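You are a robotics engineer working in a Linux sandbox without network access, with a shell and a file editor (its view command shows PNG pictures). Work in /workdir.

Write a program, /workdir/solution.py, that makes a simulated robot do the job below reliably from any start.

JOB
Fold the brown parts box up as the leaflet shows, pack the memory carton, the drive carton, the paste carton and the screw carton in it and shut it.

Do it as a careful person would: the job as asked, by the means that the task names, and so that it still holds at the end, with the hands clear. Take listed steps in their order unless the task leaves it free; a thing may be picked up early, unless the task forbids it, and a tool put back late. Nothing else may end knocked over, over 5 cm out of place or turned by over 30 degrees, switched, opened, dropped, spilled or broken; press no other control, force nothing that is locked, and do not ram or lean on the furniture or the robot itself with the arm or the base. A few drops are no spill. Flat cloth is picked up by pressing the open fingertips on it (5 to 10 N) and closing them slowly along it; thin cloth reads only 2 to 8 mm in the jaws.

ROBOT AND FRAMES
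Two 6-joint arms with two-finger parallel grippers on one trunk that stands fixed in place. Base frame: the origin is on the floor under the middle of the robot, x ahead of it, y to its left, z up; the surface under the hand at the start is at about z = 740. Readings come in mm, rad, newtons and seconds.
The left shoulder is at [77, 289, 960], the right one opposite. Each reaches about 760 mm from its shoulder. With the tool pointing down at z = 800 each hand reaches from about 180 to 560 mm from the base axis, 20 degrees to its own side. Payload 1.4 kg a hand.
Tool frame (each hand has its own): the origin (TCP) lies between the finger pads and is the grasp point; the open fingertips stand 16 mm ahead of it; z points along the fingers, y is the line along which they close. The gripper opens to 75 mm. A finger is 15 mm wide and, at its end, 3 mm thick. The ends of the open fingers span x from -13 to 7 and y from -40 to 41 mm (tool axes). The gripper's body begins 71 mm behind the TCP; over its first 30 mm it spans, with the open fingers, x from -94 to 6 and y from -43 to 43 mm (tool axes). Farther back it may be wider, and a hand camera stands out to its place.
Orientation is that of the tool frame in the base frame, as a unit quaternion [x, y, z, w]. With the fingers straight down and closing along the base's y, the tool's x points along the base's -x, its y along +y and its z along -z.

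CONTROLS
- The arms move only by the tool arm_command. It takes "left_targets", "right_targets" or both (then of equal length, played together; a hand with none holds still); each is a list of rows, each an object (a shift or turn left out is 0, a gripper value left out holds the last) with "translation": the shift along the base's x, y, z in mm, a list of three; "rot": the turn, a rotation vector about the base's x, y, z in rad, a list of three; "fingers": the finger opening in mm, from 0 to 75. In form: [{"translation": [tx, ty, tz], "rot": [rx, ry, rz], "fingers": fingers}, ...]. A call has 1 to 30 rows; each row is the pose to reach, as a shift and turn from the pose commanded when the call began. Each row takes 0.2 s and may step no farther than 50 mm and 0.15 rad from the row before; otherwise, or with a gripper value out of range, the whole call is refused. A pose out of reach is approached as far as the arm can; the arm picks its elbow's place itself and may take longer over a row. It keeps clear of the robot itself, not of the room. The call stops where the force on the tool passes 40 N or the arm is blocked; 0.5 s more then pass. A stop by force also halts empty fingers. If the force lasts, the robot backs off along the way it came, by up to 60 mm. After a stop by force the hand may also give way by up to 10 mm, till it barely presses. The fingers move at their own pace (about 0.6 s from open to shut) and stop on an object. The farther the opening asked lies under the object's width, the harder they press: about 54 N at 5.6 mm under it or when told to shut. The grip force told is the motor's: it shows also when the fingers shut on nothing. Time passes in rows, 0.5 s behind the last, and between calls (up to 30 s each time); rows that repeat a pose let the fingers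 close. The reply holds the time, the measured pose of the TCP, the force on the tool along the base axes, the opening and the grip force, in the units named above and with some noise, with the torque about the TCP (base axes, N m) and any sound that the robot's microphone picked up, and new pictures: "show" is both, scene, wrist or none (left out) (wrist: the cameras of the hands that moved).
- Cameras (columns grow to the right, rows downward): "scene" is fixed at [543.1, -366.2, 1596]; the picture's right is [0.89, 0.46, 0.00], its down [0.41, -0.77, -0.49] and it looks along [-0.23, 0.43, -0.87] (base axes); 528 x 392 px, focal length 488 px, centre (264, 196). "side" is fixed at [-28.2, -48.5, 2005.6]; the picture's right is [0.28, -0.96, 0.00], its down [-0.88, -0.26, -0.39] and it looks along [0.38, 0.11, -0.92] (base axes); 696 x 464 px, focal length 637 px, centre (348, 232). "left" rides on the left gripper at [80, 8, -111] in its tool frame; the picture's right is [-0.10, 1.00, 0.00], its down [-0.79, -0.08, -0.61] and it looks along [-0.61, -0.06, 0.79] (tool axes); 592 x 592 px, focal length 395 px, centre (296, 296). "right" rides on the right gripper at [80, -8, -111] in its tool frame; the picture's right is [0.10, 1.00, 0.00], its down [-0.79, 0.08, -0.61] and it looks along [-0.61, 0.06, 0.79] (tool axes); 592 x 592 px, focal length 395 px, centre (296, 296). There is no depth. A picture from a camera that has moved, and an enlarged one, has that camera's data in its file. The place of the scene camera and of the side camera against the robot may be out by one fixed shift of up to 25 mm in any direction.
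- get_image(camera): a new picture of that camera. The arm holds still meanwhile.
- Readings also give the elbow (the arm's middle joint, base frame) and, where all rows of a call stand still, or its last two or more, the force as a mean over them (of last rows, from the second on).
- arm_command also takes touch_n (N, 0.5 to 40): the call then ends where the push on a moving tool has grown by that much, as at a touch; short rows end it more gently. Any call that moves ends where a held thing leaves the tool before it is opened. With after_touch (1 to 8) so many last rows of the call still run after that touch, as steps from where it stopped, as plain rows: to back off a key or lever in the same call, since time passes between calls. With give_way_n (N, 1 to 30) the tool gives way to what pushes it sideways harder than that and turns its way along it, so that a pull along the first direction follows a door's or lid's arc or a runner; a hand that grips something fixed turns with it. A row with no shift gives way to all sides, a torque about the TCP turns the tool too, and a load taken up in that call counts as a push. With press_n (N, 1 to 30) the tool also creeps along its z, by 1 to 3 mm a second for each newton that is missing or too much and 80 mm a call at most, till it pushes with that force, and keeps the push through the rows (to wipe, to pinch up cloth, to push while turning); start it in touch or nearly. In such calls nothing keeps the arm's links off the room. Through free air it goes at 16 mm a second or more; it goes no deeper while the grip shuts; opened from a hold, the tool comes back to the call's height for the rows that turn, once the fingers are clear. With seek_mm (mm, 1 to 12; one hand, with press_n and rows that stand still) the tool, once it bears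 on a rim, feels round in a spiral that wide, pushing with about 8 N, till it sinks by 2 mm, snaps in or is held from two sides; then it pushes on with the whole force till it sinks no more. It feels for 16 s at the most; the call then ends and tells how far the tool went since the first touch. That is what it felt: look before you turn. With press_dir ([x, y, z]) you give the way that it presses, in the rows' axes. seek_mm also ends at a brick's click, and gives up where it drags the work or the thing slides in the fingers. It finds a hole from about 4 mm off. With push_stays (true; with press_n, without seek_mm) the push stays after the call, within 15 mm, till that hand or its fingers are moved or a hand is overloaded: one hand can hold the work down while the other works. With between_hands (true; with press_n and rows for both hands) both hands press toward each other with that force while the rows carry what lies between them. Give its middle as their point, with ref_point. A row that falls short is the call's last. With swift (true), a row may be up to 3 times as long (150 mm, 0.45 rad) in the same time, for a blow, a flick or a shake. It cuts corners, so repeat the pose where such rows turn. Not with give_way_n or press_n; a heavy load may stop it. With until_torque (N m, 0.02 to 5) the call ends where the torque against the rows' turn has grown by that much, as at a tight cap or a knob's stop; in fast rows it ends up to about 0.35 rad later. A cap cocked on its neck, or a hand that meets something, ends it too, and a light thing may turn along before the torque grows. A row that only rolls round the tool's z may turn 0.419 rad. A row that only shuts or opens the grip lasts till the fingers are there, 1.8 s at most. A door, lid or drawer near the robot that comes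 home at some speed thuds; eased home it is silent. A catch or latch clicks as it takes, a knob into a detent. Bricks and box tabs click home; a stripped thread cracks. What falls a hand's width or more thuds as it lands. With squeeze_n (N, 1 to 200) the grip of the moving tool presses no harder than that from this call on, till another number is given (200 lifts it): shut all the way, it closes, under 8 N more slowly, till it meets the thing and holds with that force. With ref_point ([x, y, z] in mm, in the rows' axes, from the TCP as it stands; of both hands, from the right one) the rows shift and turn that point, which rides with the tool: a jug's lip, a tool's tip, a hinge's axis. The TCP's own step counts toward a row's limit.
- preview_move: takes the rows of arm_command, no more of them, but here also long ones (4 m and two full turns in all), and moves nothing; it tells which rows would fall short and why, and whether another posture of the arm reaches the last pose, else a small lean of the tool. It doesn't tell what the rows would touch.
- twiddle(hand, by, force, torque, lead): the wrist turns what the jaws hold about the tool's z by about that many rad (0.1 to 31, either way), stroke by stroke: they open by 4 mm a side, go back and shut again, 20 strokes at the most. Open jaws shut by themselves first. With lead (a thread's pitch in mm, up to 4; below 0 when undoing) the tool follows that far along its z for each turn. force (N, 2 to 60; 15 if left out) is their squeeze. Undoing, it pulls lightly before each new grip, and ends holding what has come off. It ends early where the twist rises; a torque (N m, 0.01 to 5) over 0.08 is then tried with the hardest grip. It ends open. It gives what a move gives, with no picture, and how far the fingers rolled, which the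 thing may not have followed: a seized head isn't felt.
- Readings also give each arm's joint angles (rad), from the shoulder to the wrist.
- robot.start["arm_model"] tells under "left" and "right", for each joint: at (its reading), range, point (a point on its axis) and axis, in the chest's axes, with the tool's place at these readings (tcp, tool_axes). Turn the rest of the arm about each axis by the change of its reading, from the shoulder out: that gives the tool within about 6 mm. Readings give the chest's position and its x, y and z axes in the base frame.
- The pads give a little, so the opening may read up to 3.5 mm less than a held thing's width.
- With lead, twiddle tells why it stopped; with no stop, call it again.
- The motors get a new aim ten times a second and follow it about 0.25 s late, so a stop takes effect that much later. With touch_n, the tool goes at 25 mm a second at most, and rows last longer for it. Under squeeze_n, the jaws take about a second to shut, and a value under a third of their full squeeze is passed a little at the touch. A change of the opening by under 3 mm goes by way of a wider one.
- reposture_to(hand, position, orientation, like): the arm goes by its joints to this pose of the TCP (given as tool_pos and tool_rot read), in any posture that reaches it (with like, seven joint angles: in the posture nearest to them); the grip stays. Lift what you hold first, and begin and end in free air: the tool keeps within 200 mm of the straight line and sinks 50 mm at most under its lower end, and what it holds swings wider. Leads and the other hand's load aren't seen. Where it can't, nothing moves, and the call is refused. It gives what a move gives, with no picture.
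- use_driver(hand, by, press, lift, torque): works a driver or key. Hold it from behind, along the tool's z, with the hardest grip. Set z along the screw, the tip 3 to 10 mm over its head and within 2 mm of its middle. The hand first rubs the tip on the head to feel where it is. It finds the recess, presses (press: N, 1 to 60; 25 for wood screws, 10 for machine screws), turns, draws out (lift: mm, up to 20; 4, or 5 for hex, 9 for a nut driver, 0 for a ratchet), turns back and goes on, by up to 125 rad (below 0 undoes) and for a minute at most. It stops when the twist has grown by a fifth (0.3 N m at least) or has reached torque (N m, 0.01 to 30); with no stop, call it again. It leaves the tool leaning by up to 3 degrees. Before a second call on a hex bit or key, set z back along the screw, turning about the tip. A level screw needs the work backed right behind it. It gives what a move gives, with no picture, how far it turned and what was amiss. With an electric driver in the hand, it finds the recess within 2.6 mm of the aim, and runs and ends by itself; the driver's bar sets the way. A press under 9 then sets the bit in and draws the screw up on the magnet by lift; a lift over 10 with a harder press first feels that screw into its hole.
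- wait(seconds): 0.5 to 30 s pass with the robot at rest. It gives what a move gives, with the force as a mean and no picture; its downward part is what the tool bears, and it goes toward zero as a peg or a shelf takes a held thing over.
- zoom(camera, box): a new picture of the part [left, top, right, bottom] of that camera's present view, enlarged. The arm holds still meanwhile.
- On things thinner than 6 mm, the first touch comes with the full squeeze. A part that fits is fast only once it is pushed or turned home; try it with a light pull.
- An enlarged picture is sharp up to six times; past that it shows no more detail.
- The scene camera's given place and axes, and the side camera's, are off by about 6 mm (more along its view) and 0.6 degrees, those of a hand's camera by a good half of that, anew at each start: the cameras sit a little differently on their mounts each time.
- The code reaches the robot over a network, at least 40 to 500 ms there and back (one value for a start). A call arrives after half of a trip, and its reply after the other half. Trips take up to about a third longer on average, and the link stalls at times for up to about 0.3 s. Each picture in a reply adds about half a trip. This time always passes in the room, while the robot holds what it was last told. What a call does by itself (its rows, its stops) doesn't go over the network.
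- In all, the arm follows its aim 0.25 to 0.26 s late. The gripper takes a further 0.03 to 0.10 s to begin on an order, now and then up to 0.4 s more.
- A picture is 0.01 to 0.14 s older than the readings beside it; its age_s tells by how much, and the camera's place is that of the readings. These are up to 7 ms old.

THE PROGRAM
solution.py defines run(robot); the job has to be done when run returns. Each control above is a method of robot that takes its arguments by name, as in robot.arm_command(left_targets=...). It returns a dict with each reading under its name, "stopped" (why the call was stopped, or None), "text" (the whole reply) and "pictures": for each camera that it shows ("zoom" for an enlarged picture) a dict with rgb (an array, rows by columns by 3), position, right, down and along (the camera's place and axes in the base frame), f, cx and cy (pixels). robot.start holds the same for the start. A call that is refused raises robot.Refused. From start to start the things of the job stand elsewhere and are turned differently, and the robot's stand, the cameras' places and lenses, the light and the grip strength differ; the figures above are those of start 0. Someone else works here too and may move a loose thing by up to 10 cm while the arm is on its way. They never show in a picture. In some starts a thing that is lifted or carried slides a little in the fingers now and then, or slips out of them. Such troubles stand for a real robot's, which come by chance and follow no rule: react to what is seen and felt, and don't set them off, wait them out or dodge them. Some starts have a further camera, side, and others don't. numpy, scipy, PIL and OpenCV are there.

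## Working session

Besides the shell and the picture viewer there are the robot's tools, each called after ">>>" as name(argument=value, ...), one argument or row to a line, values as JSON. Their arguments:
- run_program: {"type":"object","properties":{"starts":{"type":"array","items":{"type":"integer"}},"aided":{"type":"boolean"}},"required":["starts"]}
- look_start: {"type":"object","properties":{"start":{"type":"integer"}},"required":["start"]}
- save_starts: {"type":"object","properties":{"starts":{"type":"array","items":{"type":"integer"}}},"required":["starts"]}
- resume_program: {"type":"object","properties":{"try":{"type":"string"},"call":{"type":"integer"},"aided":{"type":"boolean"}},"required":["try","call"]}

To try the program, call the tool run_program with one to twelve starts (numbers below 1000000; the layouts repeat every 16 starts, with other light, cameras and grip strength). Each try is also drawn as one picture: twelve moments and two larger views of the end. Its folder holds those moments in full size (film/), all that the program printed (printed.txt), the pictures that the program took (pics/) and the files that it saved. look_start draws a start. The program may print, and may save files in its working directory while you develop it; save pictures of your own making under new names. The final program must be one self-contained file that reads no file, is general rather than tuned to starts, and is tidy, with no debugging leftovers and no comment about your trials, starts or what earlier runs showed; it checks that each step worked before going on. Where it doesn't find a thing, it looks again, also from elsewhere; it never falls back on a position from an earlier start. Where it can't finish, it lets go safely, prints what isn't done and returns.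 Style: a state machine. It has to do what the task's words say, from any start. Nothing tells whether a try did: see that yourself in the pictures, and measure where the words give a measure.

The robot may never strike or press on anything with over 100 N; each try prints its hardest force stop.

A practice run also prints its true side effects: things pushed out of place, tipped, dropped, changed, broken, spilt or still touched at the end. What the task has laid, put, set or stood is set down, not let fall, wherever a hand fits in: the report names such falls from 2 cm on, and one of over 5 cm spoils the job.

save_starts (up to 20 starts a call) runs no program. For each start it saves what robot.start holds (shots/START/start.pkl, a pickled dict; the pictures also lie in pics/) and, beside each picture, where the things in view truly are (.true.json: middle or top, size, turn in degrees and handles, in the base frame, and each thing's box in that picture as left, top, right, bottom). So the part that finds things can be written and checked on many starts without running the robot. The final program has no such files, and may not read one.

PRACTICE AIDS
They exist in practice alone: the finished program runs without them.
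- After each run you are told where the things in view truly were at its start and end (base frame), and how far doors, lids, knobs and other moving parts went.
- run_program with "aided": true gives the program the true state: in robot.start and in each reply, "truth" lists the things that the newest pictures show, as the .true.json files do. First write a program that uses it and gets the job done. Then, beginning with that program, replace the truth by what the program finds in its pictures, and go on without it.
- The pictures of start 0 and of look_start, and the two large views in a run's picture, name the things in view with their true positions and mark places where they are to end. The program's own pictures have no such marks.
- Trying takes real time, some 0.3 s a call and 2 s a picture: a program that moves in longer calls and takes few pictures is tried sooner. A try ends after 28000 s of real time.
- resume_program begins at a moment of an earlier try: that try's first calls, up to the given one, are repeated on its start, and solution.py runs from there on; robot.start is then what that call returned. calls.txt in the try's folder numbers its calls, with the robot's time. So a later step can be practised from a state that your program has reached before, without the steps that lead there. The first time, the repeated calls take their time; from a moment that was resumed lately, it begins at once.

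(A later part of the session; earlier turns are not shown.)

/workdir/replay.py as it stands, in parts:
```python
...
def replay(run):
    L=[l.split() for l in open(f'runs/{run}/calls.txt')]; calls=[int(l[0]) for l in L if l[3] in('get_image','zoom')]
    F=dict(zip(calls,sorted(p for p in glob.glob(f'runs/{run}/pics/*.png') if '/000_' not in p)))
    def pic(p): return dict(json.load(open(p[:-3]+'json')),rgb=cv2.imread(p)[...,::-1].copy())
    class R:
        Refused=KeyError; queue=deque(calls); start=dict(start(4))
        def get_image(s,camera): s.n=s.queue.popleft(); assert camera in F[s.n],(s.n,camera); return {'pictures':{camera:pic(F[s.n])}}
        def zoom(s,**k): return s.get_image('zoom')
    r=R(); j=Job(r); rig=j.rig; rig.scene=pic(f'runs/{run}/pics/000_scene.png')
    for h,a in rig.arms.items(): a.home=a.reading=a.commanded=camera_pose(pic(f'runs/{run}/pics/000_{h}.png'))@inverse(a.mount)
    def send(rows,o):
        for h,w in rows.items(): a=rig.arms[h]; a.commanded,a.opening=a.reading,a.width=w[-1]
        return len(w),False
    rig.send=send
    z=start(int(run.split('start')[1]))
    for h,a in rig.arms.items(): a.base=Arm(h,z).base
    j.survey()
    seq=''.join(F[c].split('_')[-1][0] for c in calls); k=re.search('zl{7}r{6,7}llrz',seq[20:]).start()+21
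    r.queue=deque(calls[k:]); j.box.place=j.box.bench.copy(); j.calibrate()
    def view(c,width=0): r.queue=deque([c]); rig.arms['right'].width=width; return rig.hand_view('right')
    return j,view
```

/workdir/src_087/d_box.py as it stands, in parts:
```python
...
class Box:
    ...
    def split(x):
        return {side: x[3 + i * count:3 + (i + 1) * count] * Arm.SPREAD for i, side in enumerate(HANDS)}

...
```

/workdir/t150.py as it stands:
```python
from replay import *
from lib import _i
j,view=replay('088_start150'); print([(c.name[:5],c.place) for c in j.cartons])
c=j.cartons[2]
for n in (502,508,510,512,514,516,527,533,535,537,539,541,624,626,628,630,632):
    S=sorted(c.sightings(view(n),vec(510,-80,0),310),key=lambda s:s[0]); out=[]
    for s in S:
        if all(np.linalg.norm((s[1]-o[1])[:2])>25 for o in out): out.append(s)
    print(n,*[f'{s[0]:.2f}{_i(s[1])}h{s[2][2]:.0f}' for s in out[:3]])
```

```bash
cd /workdir && cat src/j_job.py; cat runs/088_start150/printed.txt
```

```text
# ---------------------------------------------------------------- the job

# A state acts, and looks at the panels that it works on, until its goal is reached or its tries are used up.
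State = namedtuple("State", "goal reached act tries panels", defaults=[()])


class Job:
    """The state machine."""

    def __init__(self, robot):
        self.rig, self.box, self.table = Rig(robot), Box(), Table()
        self.cartons = [Carton("memory carton", "green", (76, 38, 18), (28, 25, 0)),
                        Carton("drive carton", "blue", (60, 36, 18), (-40, 29, 90)),
                        Carton("paste carton", "orange", (72, 26, 20), (-28, -27, 0)),
                        Carton("screw carton", "white", (46, 34, 20), (42, -27, 90))]
        self.eyes = Eyes(self.rig, self.box, self.table, self.cartons)
        self.folder = Folder(self.rig, self.box, self.eyes)
        self.packer = Packer(self.rig, self.box, self.table, self.cartons, self.eyes)
        self.mishaps = Trouble, robot.Refused
        self.done = set()  # the acts whose effect doesn't show, once they have been carried through
        self.current = 0

    def states(self):
        box, folder, packer = self.box, self.folder, self.packer

        def bend(goal, name, least, act, tries):
            ears = [other for other, panel in PANELS.items() if panel[0] == name and "ear" in other]
            return State(f"{goal} the {name}", lambda: box.angles[name] >= least, partial(act, name), tries,
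                         ["back wall"] * (goal == "fold") + [name] + ears)

        def once(goal, act, check=lambda: True, panels=()):
            def noted():
                act()
                self.done.add(act.__name__)

            return State(goal, lambda: act.__name__ in self.done and check(), noted, 4, panels)

        def pack(carton):
            return State(f"pack the {carton.name}", carton.is_packed, partial(packer.pack, carton), 14)

        sides, wings = ["left side", "right side"], ["left lid wing", "right lid wing"]
        return [
            once("find the things", self.survey),
            State("clear room for folding", lambda: not packer.blocking(), packer.clear, 12),
            State("lay the blank straight", box.is_at_bench, folder.bring_to_bench, 8),
            once("measure the hands against the blank", self.calibrate),
            *(bend("loosen", name, 5, folder.pry, 12) for name in ["wall top"] + sides),
            *(bend("raise", name, 84, folder.raise_panel, 6) for name in sides),
            *(bend("fold in", f"{side} {end} ear", least, folder.fold_ear, 4)
              for end, least in (("back", 78), ("front", 85)) for side in HANDS),
            State("raise the front wall", self.front_wall_is_ready, folder.raise_front_wall, 6, ["front wall"] + sides),
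            State("roll in the inner wall", self.front_wall_is_rolled, folder.roll_front_wall, 4, ["front wall"]),
            State("lock the tabs", self.tabs_are_locked, folder.lock_tabs, 5, ["front wall"]),
            State("bring the lid into reach", self.lid_is_in_reach, self.change_bench, 5),
            *(bend("loosen", name, 5, folder.pry, 12) for name in wings + ["lid flap"]),
            bend("raise", "back wall", 34, lambda _: folder.raise_back_wall(), 5),
            *(bend("fold", name, 90, folder.raise_panel, 6) for name in wings[::-1]),
            bend("fold", "lid flap", 45, folder.raise_panel, 6),
            State("stand the box on its floor", lambda: not box.tipped, folder.carry, 4, ["back wall"]),
            once("find the cartons", self.find_cartons),
            *map(pack, self.cartons),
            once("see that all is in", packer.check_contents, lambda: all(map(Carton.is_packed, self.cartons))),
            State("shut the lid", lambda: box.gape < 5, folder.shut, 4, ["back wall", "lid flap"]),
        ]

    def survey(self):
        """Find the blank, the cartons and the table's edge, and choose where to fold."""
        self.eyes.find_blank()
        self.eyes.calibrate(5, needs_fingers=False)
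        self.eyes.find_lost_cartons()
        bench = vec(np.clip(self.table.edge + 145, 385, 436), FOLD_Y, 0)
        farthest = tip_at((123, 50, 30), astride(0, 1, CREASES["right side"].lean, 6))
        while self.rig.arms["left"].room(on_table(*bench) @ farthest) < 0.05 and bench[0] > 385:
            bench[0] -= 2
        self.box.bench = bench

    def calibrate(self):
        self.eyes.calibrate(7, needs_fingers=self.folder.tries < 2)

    def find_cartons(self):
        for carton in self.cartons:
            carton.former.clear()
        self.eyes.survey()
        self.eyes.find_lost_cartons()

    def change_bench(self):
        self.box.bench[1] = PACK_Y
        self.folder.bring_to_bench()

    def lid_is_in_reach(self):
        return self.box.bench[1] == PACK_Y and self.box.is_at_bench()

    def front_wall_is_ready(self):
        angles = self.box.angles
        return angles["front wall"] >= 18 and min(angles["left side"], angles["right side"]) >= 84.5

    def front_wall_is_rolled(self):
        return self.box.angles["front wall"] > 80 and (self.box.curl > 120 or self.rig.clicks > 0)

    def tabs_are_locked(self):
        if self.rig.clicks >= 2 and self.front_wall_is_rolled():
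            self.box.lock()
        return self.box.locked

    def let_go(self):
        """Open whatever grips, ease off and rise."""
        for side in HANDS[::-1]:
            arm = self.rig.arms[side]
            with suppress(*self.mishaps):
                if arm.width > arm.opening + 1.5:
                    self.rig.move({side: [(arm.actual, min(75, arm.width + 12))]}, rest=2)
                if arm.actual[2, 3] < TABLE_Z + 130:
                    self.rig.lift(side, 15)

    def guarded(self, state, action):
        """Do something. If it goes wrong, say so and let go."""
        try:
            action()
        except self.mishaps as mishap:
            print(f"While trying to {state.goal}: {mishap}")
            self.let_go()
            return False
        return True

    def attempt(self, state):
        """Act, and look at what came of it. Returns whether the look could be had."""
        astray = "calibrate" in self.done and not self.box.is_at_bench(2.2)
        self.guarded(state, self.folder.bring_to_bench if astray else state.act)
        look = partial(self.eyes.look, state.panels)
        return self.box.bench is None or any(self.guarded(state, look) for _ in range(3))

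    def run(self):
        states = self.states()
        while self.current < len(states):
            state, tries = states[self.current], 0
            while not state.reached():
                self.folder.tries = tries
                if tries == state.tries or not self.attempt(state):
                    print("Not done: " + ", ".join(state.goal for state in states[self.current:]))
                    return
                tries += 1
            self.current += 1
        print("The box is folded, packed and shut.")


def run(robot):
    Job(robot).run()
While trying to pack the paste carton: the paste carton isn't where it was put
While trying to pack the paste carton: the paste carton isn't where it was put
While trying to pack the paste carton: the fingers came down on something by the screw carton
While trying to pack the paste carton: there is no way to get at the paste carton
While trying to pack the paste carton: there is no way to get at the paste carton
While trying to pack the paste carton: there is no way to get at the paste carton
While trying to pack the paste carton: there is no way to get at the paste carton
While trying to pack the paste carton: there is no way to get at the paste carton
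While trying to pack the paste carton: there is no way to get at the paste carton
While trying to pack the paste carton: there is no way to get at the paste carton
Not done: pack the paste carton, pack the screw carton, see that all is in, shut the lid
```

```bash
cd /workdir && python3 - <<'E'
import glob
run='088_start150'
L=[l.split() for l in open(f'runs/{run}/calls.txt')]; calls=[int(l[0]) for l in L if l[3] in('get_image','zoom')]
P=sorted(p for p in glob.glob(f'runs/{run}/pics/*.png') if '/000_' not in p)
print(len(calls),len(P)); print(P[:5],P[-5:])
F=dict(zip(calls,P))
print(''.join(F[c].split('_')[-1][0] for c in calls))
E
sed -n 495,640p runs/088_start150/calls.txt | cut -c1-110
```

```text
229 229
['runs/088_start150/pics/004_left.png', 'runs/088_start150/pics/006_left.png', 'runs/088_start150/pics/009_left.png', 'runs/088_start150/pics/011_left.png', 'runs/088_start150/pics/014_left.png'] ['runs/088_start150/pics/709_right.png', 'runs/088_start150/pics/710_zoom.png', 'runs/088_start150/pics/711_left.png', 'runs/088_start150/pics/712_right.png', 'runs/088_start150/pics/713_zoom.png']
lllllllrrrrrrllrzrrrrrlrzrrrlrzrlrzrlrzllllllllrrrrrrrllrzlrzrlrzrlrzrlrzllrzllrzllrzllrzrlrzrlrzrlrzrlrzllrzrlrzrlrzrlrzrlrzllrzllrzllrzrlrzrrrrrlrzrrlrzrrlrzrrlrzrrrrrrrlrzrrrrrrrlrzrrlrzrrlrzrrlrzrlrzrrrrrlrzlrzlrzlrzlrzlrzlrz
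495 978.5 s arm_command
496 980.6 s arm_command
497 981.8 s arm_command
498 984.1 s arm_command
499 989.6 s arm_command
500 991.5 s arm_command
501 993.8 s arm_command
502 993.9 s get_image
503 996.8 s arm_command
504 996.9 s get_image
505 997.2 s get_image
506 997.5 s zoom
507 1001.0 s arm_command
508 1001.2 s get_image
509 1003.4 s arm_command
510 1003.5 s get_image
511 1006.1 s arm_command
512 1006.3 s get_image
513 1008.5 s arm_command
514 1008.8 s get_image
515 1011.8 s arm_command
516 1011.9 s get_image
517 1016.1 s arm_command
518 1016.3 s get_image
519 1017.9 s arm_command
520 1019.1 s arm_command
521 1021.2 s arm_command
522 1022.4 s arm_command
523 1024.5 s arm_command
524 1029.7 s arm_command
525 1031.5 s arm_command
526 1034.2 s arm_command
527 1034.4 s get_image
528 1037.2 s arm_command
529 1037.3 s get_image
530 1037.6 s get_image
531 1037.8 s zoom
532 1041.4 s arm_command
533 1041.6 s get_image
534 1043.7 s arm_command
535 1044.0 s get_image
536 1046.1 s arm_command
537 1046.3 s get_image
538 1048.4 s arm_command
539 1048.6 s get_image
540 1051.6 s arm_command
541 1051.7 s get_image
542 1057.2 s arm_command
543 1057.4 s get_image
544 1059.0 s arm_command
545 1060.3 s arm_command
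546 1062.4 s arm_command
547 1063.7 s arm_command
548 1066.0 s arm_command
549 1071.7 s arm_command
550 1072.6 s arm_command
551 1074.9 s arm_command
552 1077.6 s arm_command
553 1077.7 s get_image
554 1080.4 s arm_command
555 1080.6 s get_image
556 1080.8 s get_image
557 1081.1 s zoom
558 1085.5 s arm_command
559 1085.7 s get_image
560 1087.4 s arm_command
561 1088.7 s arm_command
562 1090.7 s arm_command
563 1091.9 s arm_command
564 1092.8 s arm_command
565 1094.5 s arm_command
566 1098.0 s arm_command
567 1099.7 s arm_command
568 1100.8 s arm_command
569 1102.7 s arm_command
570 1104.8 s arm_command
571 1105.0 s get_image
572 1107.6 s arm_command
573 1107.8 s get_image
574 1108.0 s get_image
575 1108.3 s zoom
576 1112.5 s arm_command
577 1112.7 s get_image
578 1114.3 s arm_command
579 1115.6 s arm_command
580 1117.7 s arm_command
581 1118.8 s arm_command
582 1119.6 s arm_command
583 1121.3 s arm_command
584 1124.2 s arm_command
585 1125.8 s arm_command
586 1127.2 s arm_command
587 1129.2 s arm_command
588 1132.1 s arm_command
589 1132.3 s get_image
590 1135.1 s arm_command
591 1135.2 s get_image
592 1135.5 s get_image
593 1135.8 s zoom
594 1140.2 s arm_command
595 1140.4 s get_image
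596 1142.0 s arm_command
597 1143.3 s arm_command
598 1145.6 s arm_command
599 1146.7 s arm_command
600 1147.6 s arm_command
601 1149.3 s arm_command
602 1152.8 s arm_command
603 1154.5 s arm_command
604 1157.1 s arm_command
605 1159.2 s arm_command
606 1161.2 s arm_command
607 1161.4 s get_image
608 1164.0 s arm_command
609 1164.2 s get_image
610 1164.5 s get_image
611 1164.7 s zoom
612 1169.2 s arm_command
613 1169.4 s get_image
614 1170.9 s arm_command
615 1172.3 s arm_command
616 1174.4 s arm_command
617 1175.9 s arm_command
618 1177.2 s arm_command
619 1180.3 s arm_command
620 1180.5 s get_image
621 1180.7 s get_image
622 1181.0 s zoom
623 1184.5 s arm_command
624 1184.7 s get_image
625 1186.9 s arm_command
626 1187.1 s get_image
627 1189.2 s arm_command
628 1189.4 s get_image
629 1191.6 s arm_command
630 1191.7 s get_image
631 1194.7 s arm_command
632 1194.9 s get_image
633 1200.2 s arm_command
634 1200.4 s get_image
635 1200.6 s get_image
636 1200.9 s zoom
637 1203.8 s get_image
638 1204.0 s get_image
639 1204.3 s zoom
640 1207.0 s get_image
```

```bash
cd /workdir && cat lib.py pic_of.py mont.py; ls runs/088_start150; cat go.sh
```

```text
import glob,pickle
for _f_ in sorted(glob.glob('/workdir/src/[a-z]_*.py'))+['/workdir/src/dev.py']: exec(compile(open(_f_).read().replace("open('log.txt','w')","__import__('sys').stdout"),_f_,'exec'))
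def start(i): return pickle.load(open(f'/workdir/shots/{i}/start.pkl','rb'))
__all__=[k for k in globals() if not k.startswith('__')]
def job_at(run,n):
    globals()['STATE']=base64.b64encode(open(glob.glob(f'/workdir/runs/{run.replace("_","_start")}/state_{n}.pkl')[0],'rb').read())
    return load_state(type('S',(),dict(Refused=Exception))())
__all__.append('job_at')
import sys,glob
run=sys.argv[1]; calls=[l.split()[0] for l in open(f'runs/{run}/calls.txt') if l.split()[3] in('get_image','zoom')]
pics=sorted(p for p in glob.glob(f'runs/{run}/pics/*.png') if '/000_' not in p)
for c in sys.argv[2:]: print(pics[calls.index(c)])
import sys
from PIL import Image, ImageDraw
def mont(files,out,cols=2,w=None):
    ims=[Image.open(f).convert('RGB') for f in files]
    if w: ims=[i.resize((w,int(i.height*w/i.width))) for i in ims]
    W=max(i.width for i in ims);H=max(i.height for i in ims)
    rows=(len(ims)+cols-1)//cols
    M=Image.new('RGB',(W*cols,H*rows))
    for k,i in enumerate(ims):
        ImageDraw.Draw(i).text((3,3),files[k].split('/')[-1],fill=(255,255,0))
        M.paste(i,(k%cols*W,k//cols*H))
    M.save(out)
if __name__=='__main__':
    mont(sys.argv[3:],'pics/m.png',int(sys.argv[1]),int(sys.argv[2]) or None)
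calls.txt
film
film.png
pics
printed.txt
solution.py
#!/bin/bash
# [STOP=goal] [PEEK=goal] go.sh [runPrefix stateN]
cd /workdir; (echo "STOP='$STOP'; PEEK='$PEEK'"; cat exp/aid.py) > exp/x.py; ./build.sh exp/x.py ${1:+$(ls runs/$1*/state_$2.pkl)}
```

```bash
cd /workdir && sed -i "s/zl{7}r{6,7}llrz/zl{7,8}r{6,7}llrz/" replay.py && time python3 t150.py 2>&1 | tail -30
```

```text
[('memor', array([578.7,  -6.3,  96. ])), ('drive', array([ 429.1, -107.7,   43.5])), ('paste', array([676.5, -51.7, 171. ])), ('screw', array([ 704. , -164.4,   12. ]))]
502 22.83(443,-12,0)h26
508 1.34(323,-202,90)h20
510 0.72(665,-50,170)h20 4.99(623,-64,146)h72
512 0.63(669,-53,170)h20 5.00(633,-68,153)h72
514 0.41(663,-56,171)h20 8.37(633,-85,160)h72
516 0.63(670,-48,170)h20 4.44(625,-56,134)h72
527
533 1.27(322,-202,88)h20
535 1.30(544,-74,84)h72 1.89(568,-66,9)h20
537 1.34(546,-76,84)h72
539 1.45(544,-82,84)h72
541 1.32(576,-71,2)h20 1.49(547,-72,86)h72 12.42(354,56,92)h26
624 1.27(322,-202,92)h20
626 0.70(505,-65,172)h20 4.44(481,-77,165)h72
628
630 0.55(505,-72,174)h20 8.07(491,-105,168)h72
632 0.67(508,-63,172)h20 3.69(465,-65,8)h72
real	0m9.872s
user	0m9.064s
sys	0m0.619s
```

```bash
cd /workdir && python3 mont.py 3 560 $(python3 pic_of.py 088_start150 527 533 535 541 553 630)
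```

```text
(no output)
```

View /workdir/pics/m.png

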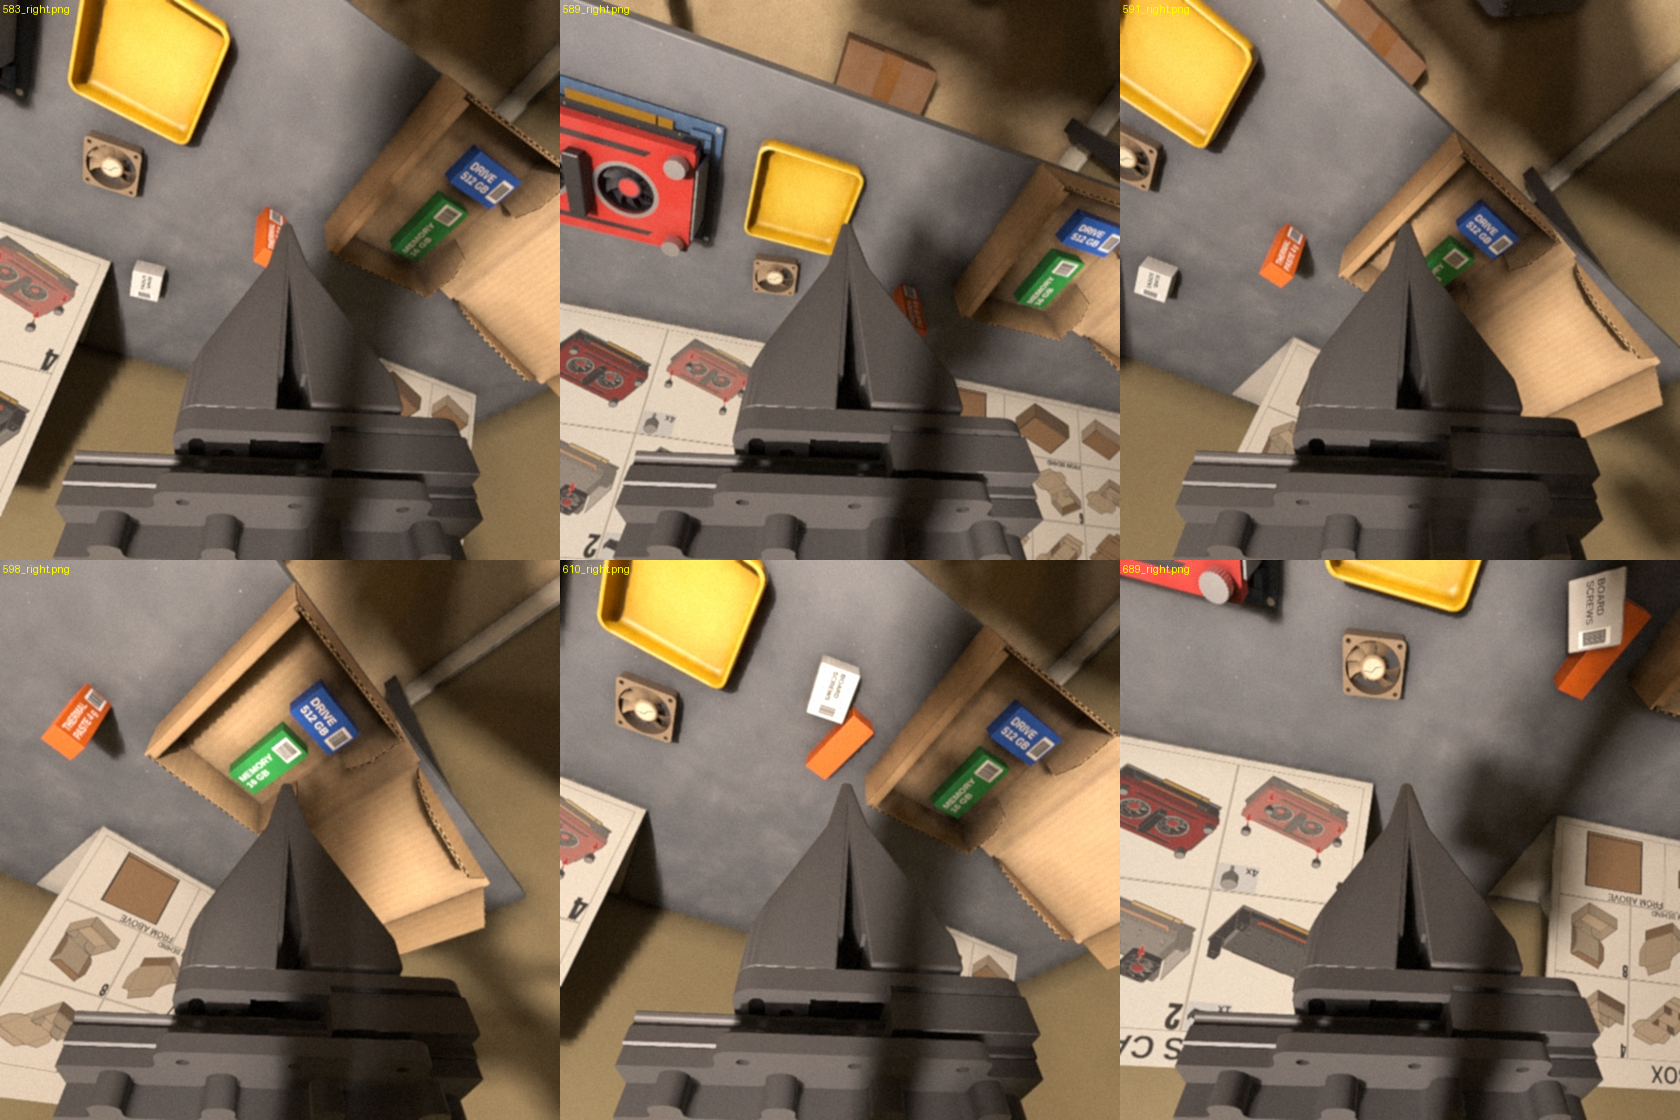

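```bash
cd /workdir
cat runs/088_start151/printed.txt runs/088_start137/printed.txt; python3 - <<'E'
import glob
for run in ('088_start151','088_start137'):
    L=[l.split() for l in open(f'runs/{run}/calls.txt')]; calls=[int(l[0]) for l in L if l[3] in('get_image','zoom')]
    P=sorted(p for p in glob.glob(f'runs/{run}/pics/*.png') if '/000_' not in p)
    F=dict(zip(calls,P))
    s=''
    for c in calls:
        k=F[c].split('_')[-1][0]
        s+=k+(f'{c} ' if k=='z' else '')
    print(s)
E
```

```text
While trying to clear room for folding: the paste carton isn't where it was put
While trying to pack the paste carton: the fingers missed the paste carton
The box is folded, packed and shut.
While trying to loosen the left lid wing: a move of the left hand was cut short
The box is folded, packed and shut.
lllllllrrrrrrllrz31 rrrrrlrz45 rrlrz63 rrlrz78 rrrrrrrlrz103 rrlrz122 rlrz133 rlrz149 llllllllrrrrrrrllrz183 lrz186 rlrz199 rlrz213 rlrz226 llrz243 llrz260 llrz275 llrz290 rlrz305 rlrz320 rlrz341 rlrz367 llrz379 llrz391 rlrz406 rlrz419 rlrz432 rlrz450 llrz467 llrz484 llrz501 rlrz515 rrrrrlrz529 rrlrz544 rrlrz562 rrlrz581 rlrz595 rrrrrrrlrz623 rrlrz641 rlrz647 llrz668 
lllllllrrrrrrllrz31 rrrrrlrz46 rrlrz64 rrlrz82 rrlrz100 rlrz111 rlrz127 llllllllrrrrrrrllrz161 lrz165 rlrz178 rlrz191 rlrz204 llrz221 llrz238 llrz253 llrz268 rlrz283 rlrz298 rlrz319 rlrz345 llrz357 rlrz373 rlrz386 rlrz401 rlrz414 rlrz427 rlrz445 llrz462 llrz479 llrz496 rlrz510 rrrrrlrz524 rrlrz543 rrlrz561 rrlrz579 rrlrz595 rrlrz613 rlrz619 llrz640 
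```

```bash
cd /workdir && sed -n 46,125p runs/088_start151/calls.txt | grep -v arm_command | awk '{printf "%s ",$1}'; echo; sed -n 370,390p runs/088_start137/calls.txt; cat src/b_arm.py
```

```text
47 59 61 62 63 65 74 76 77 78 80 82 84 86 88 90 99 101 102 103 105 118 120 121 122 124 
370 737.9 s reposture_to
371 738.1 s get_image
372 738.6 s get_image
373 739.0 s zoom
374 742.4 s arm_command
375 742.6 s get_image
376 744.1 s arm_command
377 746.7 s arm_command
378 752.5 s arm_command
379 755.0 s arm_command
380 758.8 s wait
381 760.0 s arm_command
382 762.0 s arm_command
383 765.2 s arm_command
384 765.5 s get_image
385 765.9 s get_image
386 766.3 s zoom
387 769.6 s arm_command
388 769.9 s get_image
389 771.3 s arm_command
390 773.9 s arm_command
# ---------------------------------------------------------------- arms

class Arm:
    """Kinematics of one arm, and how its true pose differs from the one that it reads."""

    JOINTS = [0, 1, 3, 4, 5, 6]
    # Spread of the errors: joint offsets, base shift, camera mount, sag under the arm's weight.
    SPREAD = vec(0.7, 0.7, 0.7, 3, 3, 3, 20, 20, 12, 3, 3, 6, 0.4, 0.4, 0.4, 0.5, 0.5, 0.5)
    STIFFNESS = vec(350, 400, 330, 13, 13.5, 9)  # of the joints, N m / rad
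    SHOULDER, UPPER, FORE, CRANK, WRIST = 20.0, 264.0, 252.3, 0.2402, 73.9
    HAND = vec(44.0, 0.0, 166.3)  # the TCP as seen from the middle of the wrist
    WALL = 412.0  # the wrist goes no farther left than this, where the room's wall may be near

    def __init__(self, side, start):
        model = start["arm_model"][side]
        points = np.array(model["point"]) + start["chest position"]
        self.side = side
        self.base = np.round(vec(*points[0, :2], points[1, 2]))
        self.limits = np.array(model["range"])[self.JOINTS]
        self.errors = np.zeros(len(self.SPREAD))
        self.note(start)
        self.home = self.commanded = self.reading
        self.opening = self.width
        self.unsure = False  # a call that is cut short leaves the commanded pose a little in doubt
        self.mount = inverse(self.reading) @ camera_pose(start["pictures"][side])

    def note(self, reply):
        side = self.side
        self.reading = pose(reply[side + "_tool_pos"],
                            Rotation.from_quat(reply[side + "_tool_rot"]).as_matrix())
        self.force = np.array(reply[side + "_force"])
        self.width = reply[side + "_grip_width"]
        self.posture = list(reply[side + "_joint angles"])

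    def skeleton(self, q):
        """The places of shoulder, elbow, wrist pitch and wrist, and the tool's pose."""
        out = vec(math.cos(q[0]), -math.sin(q[0]), 0)
        across = vec(-out[1], out[0], 0)
        pitch = q[1] + q[2] + q[3]
        points = [self.base + self.SHOULDER * out]
        for length, angle in ((self.UPPER, q[1]), (self.FORE, q[1] + q[2] - self.CRANK), (self.WRIST, pitch)):
            link = math.sin(angle) * out + math.cos(angle) * Z
            points.append(points[-1] + length * link)
        x = math.cos(pitch) * out - math.sin(pitch) * Z
        y = math.sin(q[4]) * across + math.cos(q[4]) * link
        z = math.sin(q[4]) * link - math.cos(q[4]) * across
        rot = np.array([math.cos(q[5]) * x - math.sin(q[5]) * y, math.sin(q[5]) * x + math.cos(q[5]) * y, z]).T
        return np.array(points), pose(points[-1] + rot @ self.HAND, rot)

    def forward(self, q):
        return self.skeleton(q)[1]

    def joints(self, tool):
        """Joint angles for a tool pose; beyond its reach the arm is stretched out."""
        x, _, z = tool[:3, :3].T
        wrist = apply(tool, -self.HAND) - self.base
        out = unit(wrist * (1, 1, 0))
        pitch = math.atan2(z @ out, z[2]) % (2 * np.pi)
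        ahead = wrist @ out - self.SHOULDER - self.WRIST * math.sin(pitch)
        up = wrist[2] - self.WRIST * math.cos(pitch)
        bend = (ahead ** 2 + up ** 2 - self.UPPER ** 2 - self.FORE ** 2) / (2 * self.UPPER * self.FORE)
        bend = math.acos(max(-1.0, min(1.0, bend)))
        lift = math.atan2(ahead, up) - math.atan2(self.FORE * math.sin(bend),
                                                  self.UPPER + self.FORE * math.cos(bend))
        unrolled = math.cos(pitch) * out - math.sin(pitch) * Z
        return vec(-math.atan2(out[1], out[0]), lift, bend + self.CRANK, pitch - lift - bend - self.CRANK,
                   math.acos(max(-1.0, min(1.0, z[0] * out[1] - z[1] * out[0]))),
                   math.atan2(tool[:3, 1] @ unrolled, x @ unrolled))

    def offsets(self, q, errors):
        hand = (self.WRIST + 36 * math.sin(q[4])) * math.sin(q[1] + q[2] + q[3])
        fore = hand + self.FORE * math.sin(q[1] + q[2] - self.CRANK)
        levers = vec((fore + self.UPPER * math.sin(q[1])) / 400, fore / 300, hand / 150)
        return np.radians(errors[:6] + vec(0, *(errors[15:18] * levers), 0, 0))

    def true_pose(self, q, errors=None):
        """Where the tool truly is when the joints read q."""
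        errors = self.errors if errors is None else errors
        return pose(errors[6:9]) @ self.forward(q + self.offsets(q, errors))

    def joints_for(self, target):
        """The joint readings that put the tool at a true pose."""
        q = self.joints(pose(-self.errors[6:9]) @ target)
        return q - self.offsets(q - np.radians(self.errors[:6]), self.errors)

    def room(self, target):
        """How far the joints stay from their ends at a true pose; below 0 it is out of reach."""
        read = self.joints_for(target)
        both = np.array([read, read + self.offsets(read, self.errors)])
        return min((both - self.limits[:, 0]).min(), (self.limits[:, 1] - both).min(), both[:, 2].min() - 0.42,
                   (self.WALL - apply(target, -self.HAND)[1]) / 200)

    def slopes(self, q, spot):
        """How a spot of the tool moves with each joint."""
        return jacobian(lambda angles: apply(self.forward(angles), spot), q + self.offsets(q, self.errors), 1e-4)[1]

    def pushing(self, target, force, spot=FINGERTIPS):
        """The pose to ask for so that a spot of the tool, held up at target, pushes with a force."""
        q = self.joints_for(target)
        return self.true_pose(q + np.asarray(force, float) @ self.slopes(q, spot) / 1000 / self.STIFFNESS)

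    @property
    def actual(self):
        return self.true_pose(self.joints(self.reading))

    @property
    def aim(self):
        return self.true_pose(self.joints(self.commanded))


class Rig:
    """Moves the hands through true poses and takes the pictures."""

    def __init__(self, robot):
        self.robot = robot
        self.arms = {side: Arm(side, robot.start) for side in HANDS}
        self.scene = robot.start["pictures"]["scene"]
        self.clicks = 0

    def rows(self, ways, step, swing):
        """Cut ways into rows of (pose as read, opening). A waypoint is a pose, an opening or both."""
        arms = self.arms
        now = {side: (arms[side].aim, arms[side].opening) for side in ways}
        rows = {side: [] for side in ways}
        for index in range(max(map(len, ways.values()))):
            goals, count = {}, 1
            for side, way in ways.items():
                target, opening = now[side]
                point = way[index] if index < len(way) else ()
                for item in point if isinstance(point, tuple) else (point,):
                    if np.ndim(item):
                        target = item
                    else:
                        opening = float(item)
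                goals[side] = target, opening
                change = inverse(now[side][0]) @ target
                count = max(count, np.linalg.norm(change[:3, 3]) / step, angle_of(change) / swing)
            count = math.ceil(count - 1e-6)
            for side, (target, opening) in goals.items():
                for k in range(1, count + 1):
                    between = blend(now[side][0], target, k / count)
                    if arms[side].room(between) < min(0.0, arms[side].room(now[side][0]) - 1e-3):
                        raise Trouble(f"the {side} hand can't reach {np.round(target[:3, 3])}")
                    rows[side].append((arms[side].forward(arms[side].joints_for(between)), opening))
            now = goals
        return rows

    def move(self, ways, step=35.0, swing=7.5, rest=0, laden=False, **options):
        """Play the hands' ways together, and repeat the last row rest times.

        Card that springs off a finger ends a call as if a load were lost; unless the hand is
        laden, the move then goes on.
        """
        rows = self.rows(ways, step, swing)
        rows = {side: way + way[-1:] * rest for side, way in rows.items()}
        left = len(next(iter(rows.values())))
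        standing = {side: (arm.commanded, arm.opening) for side, arm in self.arms.items()}
        while left:
            played, slipped = self.send({side: way[-left:][:30] for side, way in rows.items()}, options)
            left -= played
            if slipped and laden:
                raise Trouble("the load left the fingers")
            if slipped:
                left = max(left, 1)
                rows = {side: rows.get(side, [standing[side]] * left) for side in HANDS}

    def send(self, rows, options):
        """One call. Returns how many rows were played, and whether something left the fingers."""
        call = dict(options)
        for side, way in rows.items():
            origin = self.arms[side].commanded
            if any(opening != self.arms[side].opening for _, opening in way):
                call.setdefault("squeeze_n", FULL_GRIP)
            call[side + "_targets"] = [
                {"translation": (target[:3, 3] - origin[:3, 3]).tolist(),
                 "rot": to_rotvec(target[:3, :3] @ origin[:3, :3].T).tolist(),
                 "fingers": float(np.clip(opening, 0, 75))} for target, opening in way]
        reply = self.robot.arm_command(**call)
        self.clicks += reply["text"].count("click")
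        slip = re.search(r"row (\d+).*left the tool", reply["text"])
        whole = not reply["stopped"] and "out of reach" not in reply["text"]
        for side, arm in self.arms.items():
            before = arm.reading
            arm.note(reply)
            if side in rows:
                arm.commanded, arm.opening = rows[side][-1]
            if reply["stopped"] or (side in rows and not whole):
                arm.commanded, arm.unsure = arm.reading if side in rows else before, True
        if not (whole or slip):
            raise Trouble(f"a move of the {' and '.join(rows)} hand was cut short")
        return min(len(way), int(slip[1]) if slip else 30), bool(slip)

    def settle(self, side):
        """In free air, make the commanded pose known again by naming it outright."""
        arm = self.arms[side]
        reply = self.robot.reposture_to(hand=side, position=arm.commanded[:3, 3].tolist(), like=arm.posture,
                                        orientation=Rotation.from_matrix(arm.commanded[:3, :3]).as_quat().tolist())
        arm.note(reply)
        arm.unsure = False

    def wait(self, seconds):
        reply = self.robot.wait(seconds=seconds)
        for arm in self.arms.values():
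            arm.note(reply)

    def lift(self, side, height):
        """Ease off and go straight up from where the hand has got to."""
        now = self.arms[side].actual
        self.move({side: [now, self.raised(side, now, height)]}, step=12)

    def raised(self, side, low, height):
        """A pose that much higher, leant outward as far as the arm needs to reach it."""
        arm, high = self.arms[side], pose(height * Z) @ low
        axis = np.cross(high[:3, 3] - arm.base, Z)
        for lean in sorted(range(-24, 40, 3), key=abs):
            leant = about(apply(high, FINGERTIPS), turn(axis, lean)) @ high
            if arm.room(leant) >= np.clip(arm.room(low), 0.01, 0.05):
                return leant
        return high

    def swing_way(self, side, begin, end):
        """Poses from one to another with the joints turning evenly, the tips no lower than the ends."""
        arm = self.arms[side]
        ends = arm.joints_for(begin), arm.joints_for(end)
        lowest = min(apply(begin, FINGERTIPS)[2], apply(end, FINGERTIPS)[2])
        for count in range(1, 90):
            way = [arm.true_pose(q) for q in np.linspace(*ends, count + 1)]
            changes = [inverse(a) @ b for a, b in zip(way, way[1:])]
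            if all(np.linalg.norm(c[:3, 3]) < 33 and angle_of(c) < 7.4 for c in changes):
                break
        raised = [pose(Z * max(0.0, lowest - apply(p, FINGERTIPS)[2])) @ p for p in way]
        return [a if arm.room(a) >= 0 else b for a, b in zip(raised, way)][1:]

    def travel(self, side, target, opening=None, height=75.0):
        """Rise to a height over the table, cross over and come down to a pose in free air."""
        arm = self.arms[side]
        begin, end = (self.raised(side, low, max(0.0, TABLE_Z + height - apply(low, FINGERTIPS)[2]))
                      for low in (arm.aim, target))
        opening = arm.opening if opening is None else opening
        way = [begin] + [(p, opening) for p in self.swing_way(side, begin, end)] + [target]
        self.move({side: way})

    def hand_view(self, side):
        arm = self.arms[side]
        picture = self.robot.get_image(camera=side)["pictures"][side]
        arm.reading = camera_pose(picture) @ inverse(arm.mount)
        view = View(picture, arm.actual @ arm.mount @ nudge(arm.errors[9:15]), side)
        view.hide_robot(self.arms)
        return view

    def scene_view(self, centre, size):
        """An enlarged part of the scene camera's picture, size high around a point."""
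        where, whole = camera_pose(self.scene), vec(*self.scene["rgb"].shape[1::-1])
        pixel, depth = View(self.scene, where).project(centre)
        half = whole / 2 * min(1.0, size * self.scene["f"] / depth / whole[1])
        pixel = np.clip(pixel, half, whole - half)
        box = [int(round(v)) for v in (*(pixel - half), *(pixel + half))]
        view = View(self.robot.zoom(camera="scene", box=box)["pictures"]["zoom"], where)
        view.hide_robot(self.arms)
        return view
```

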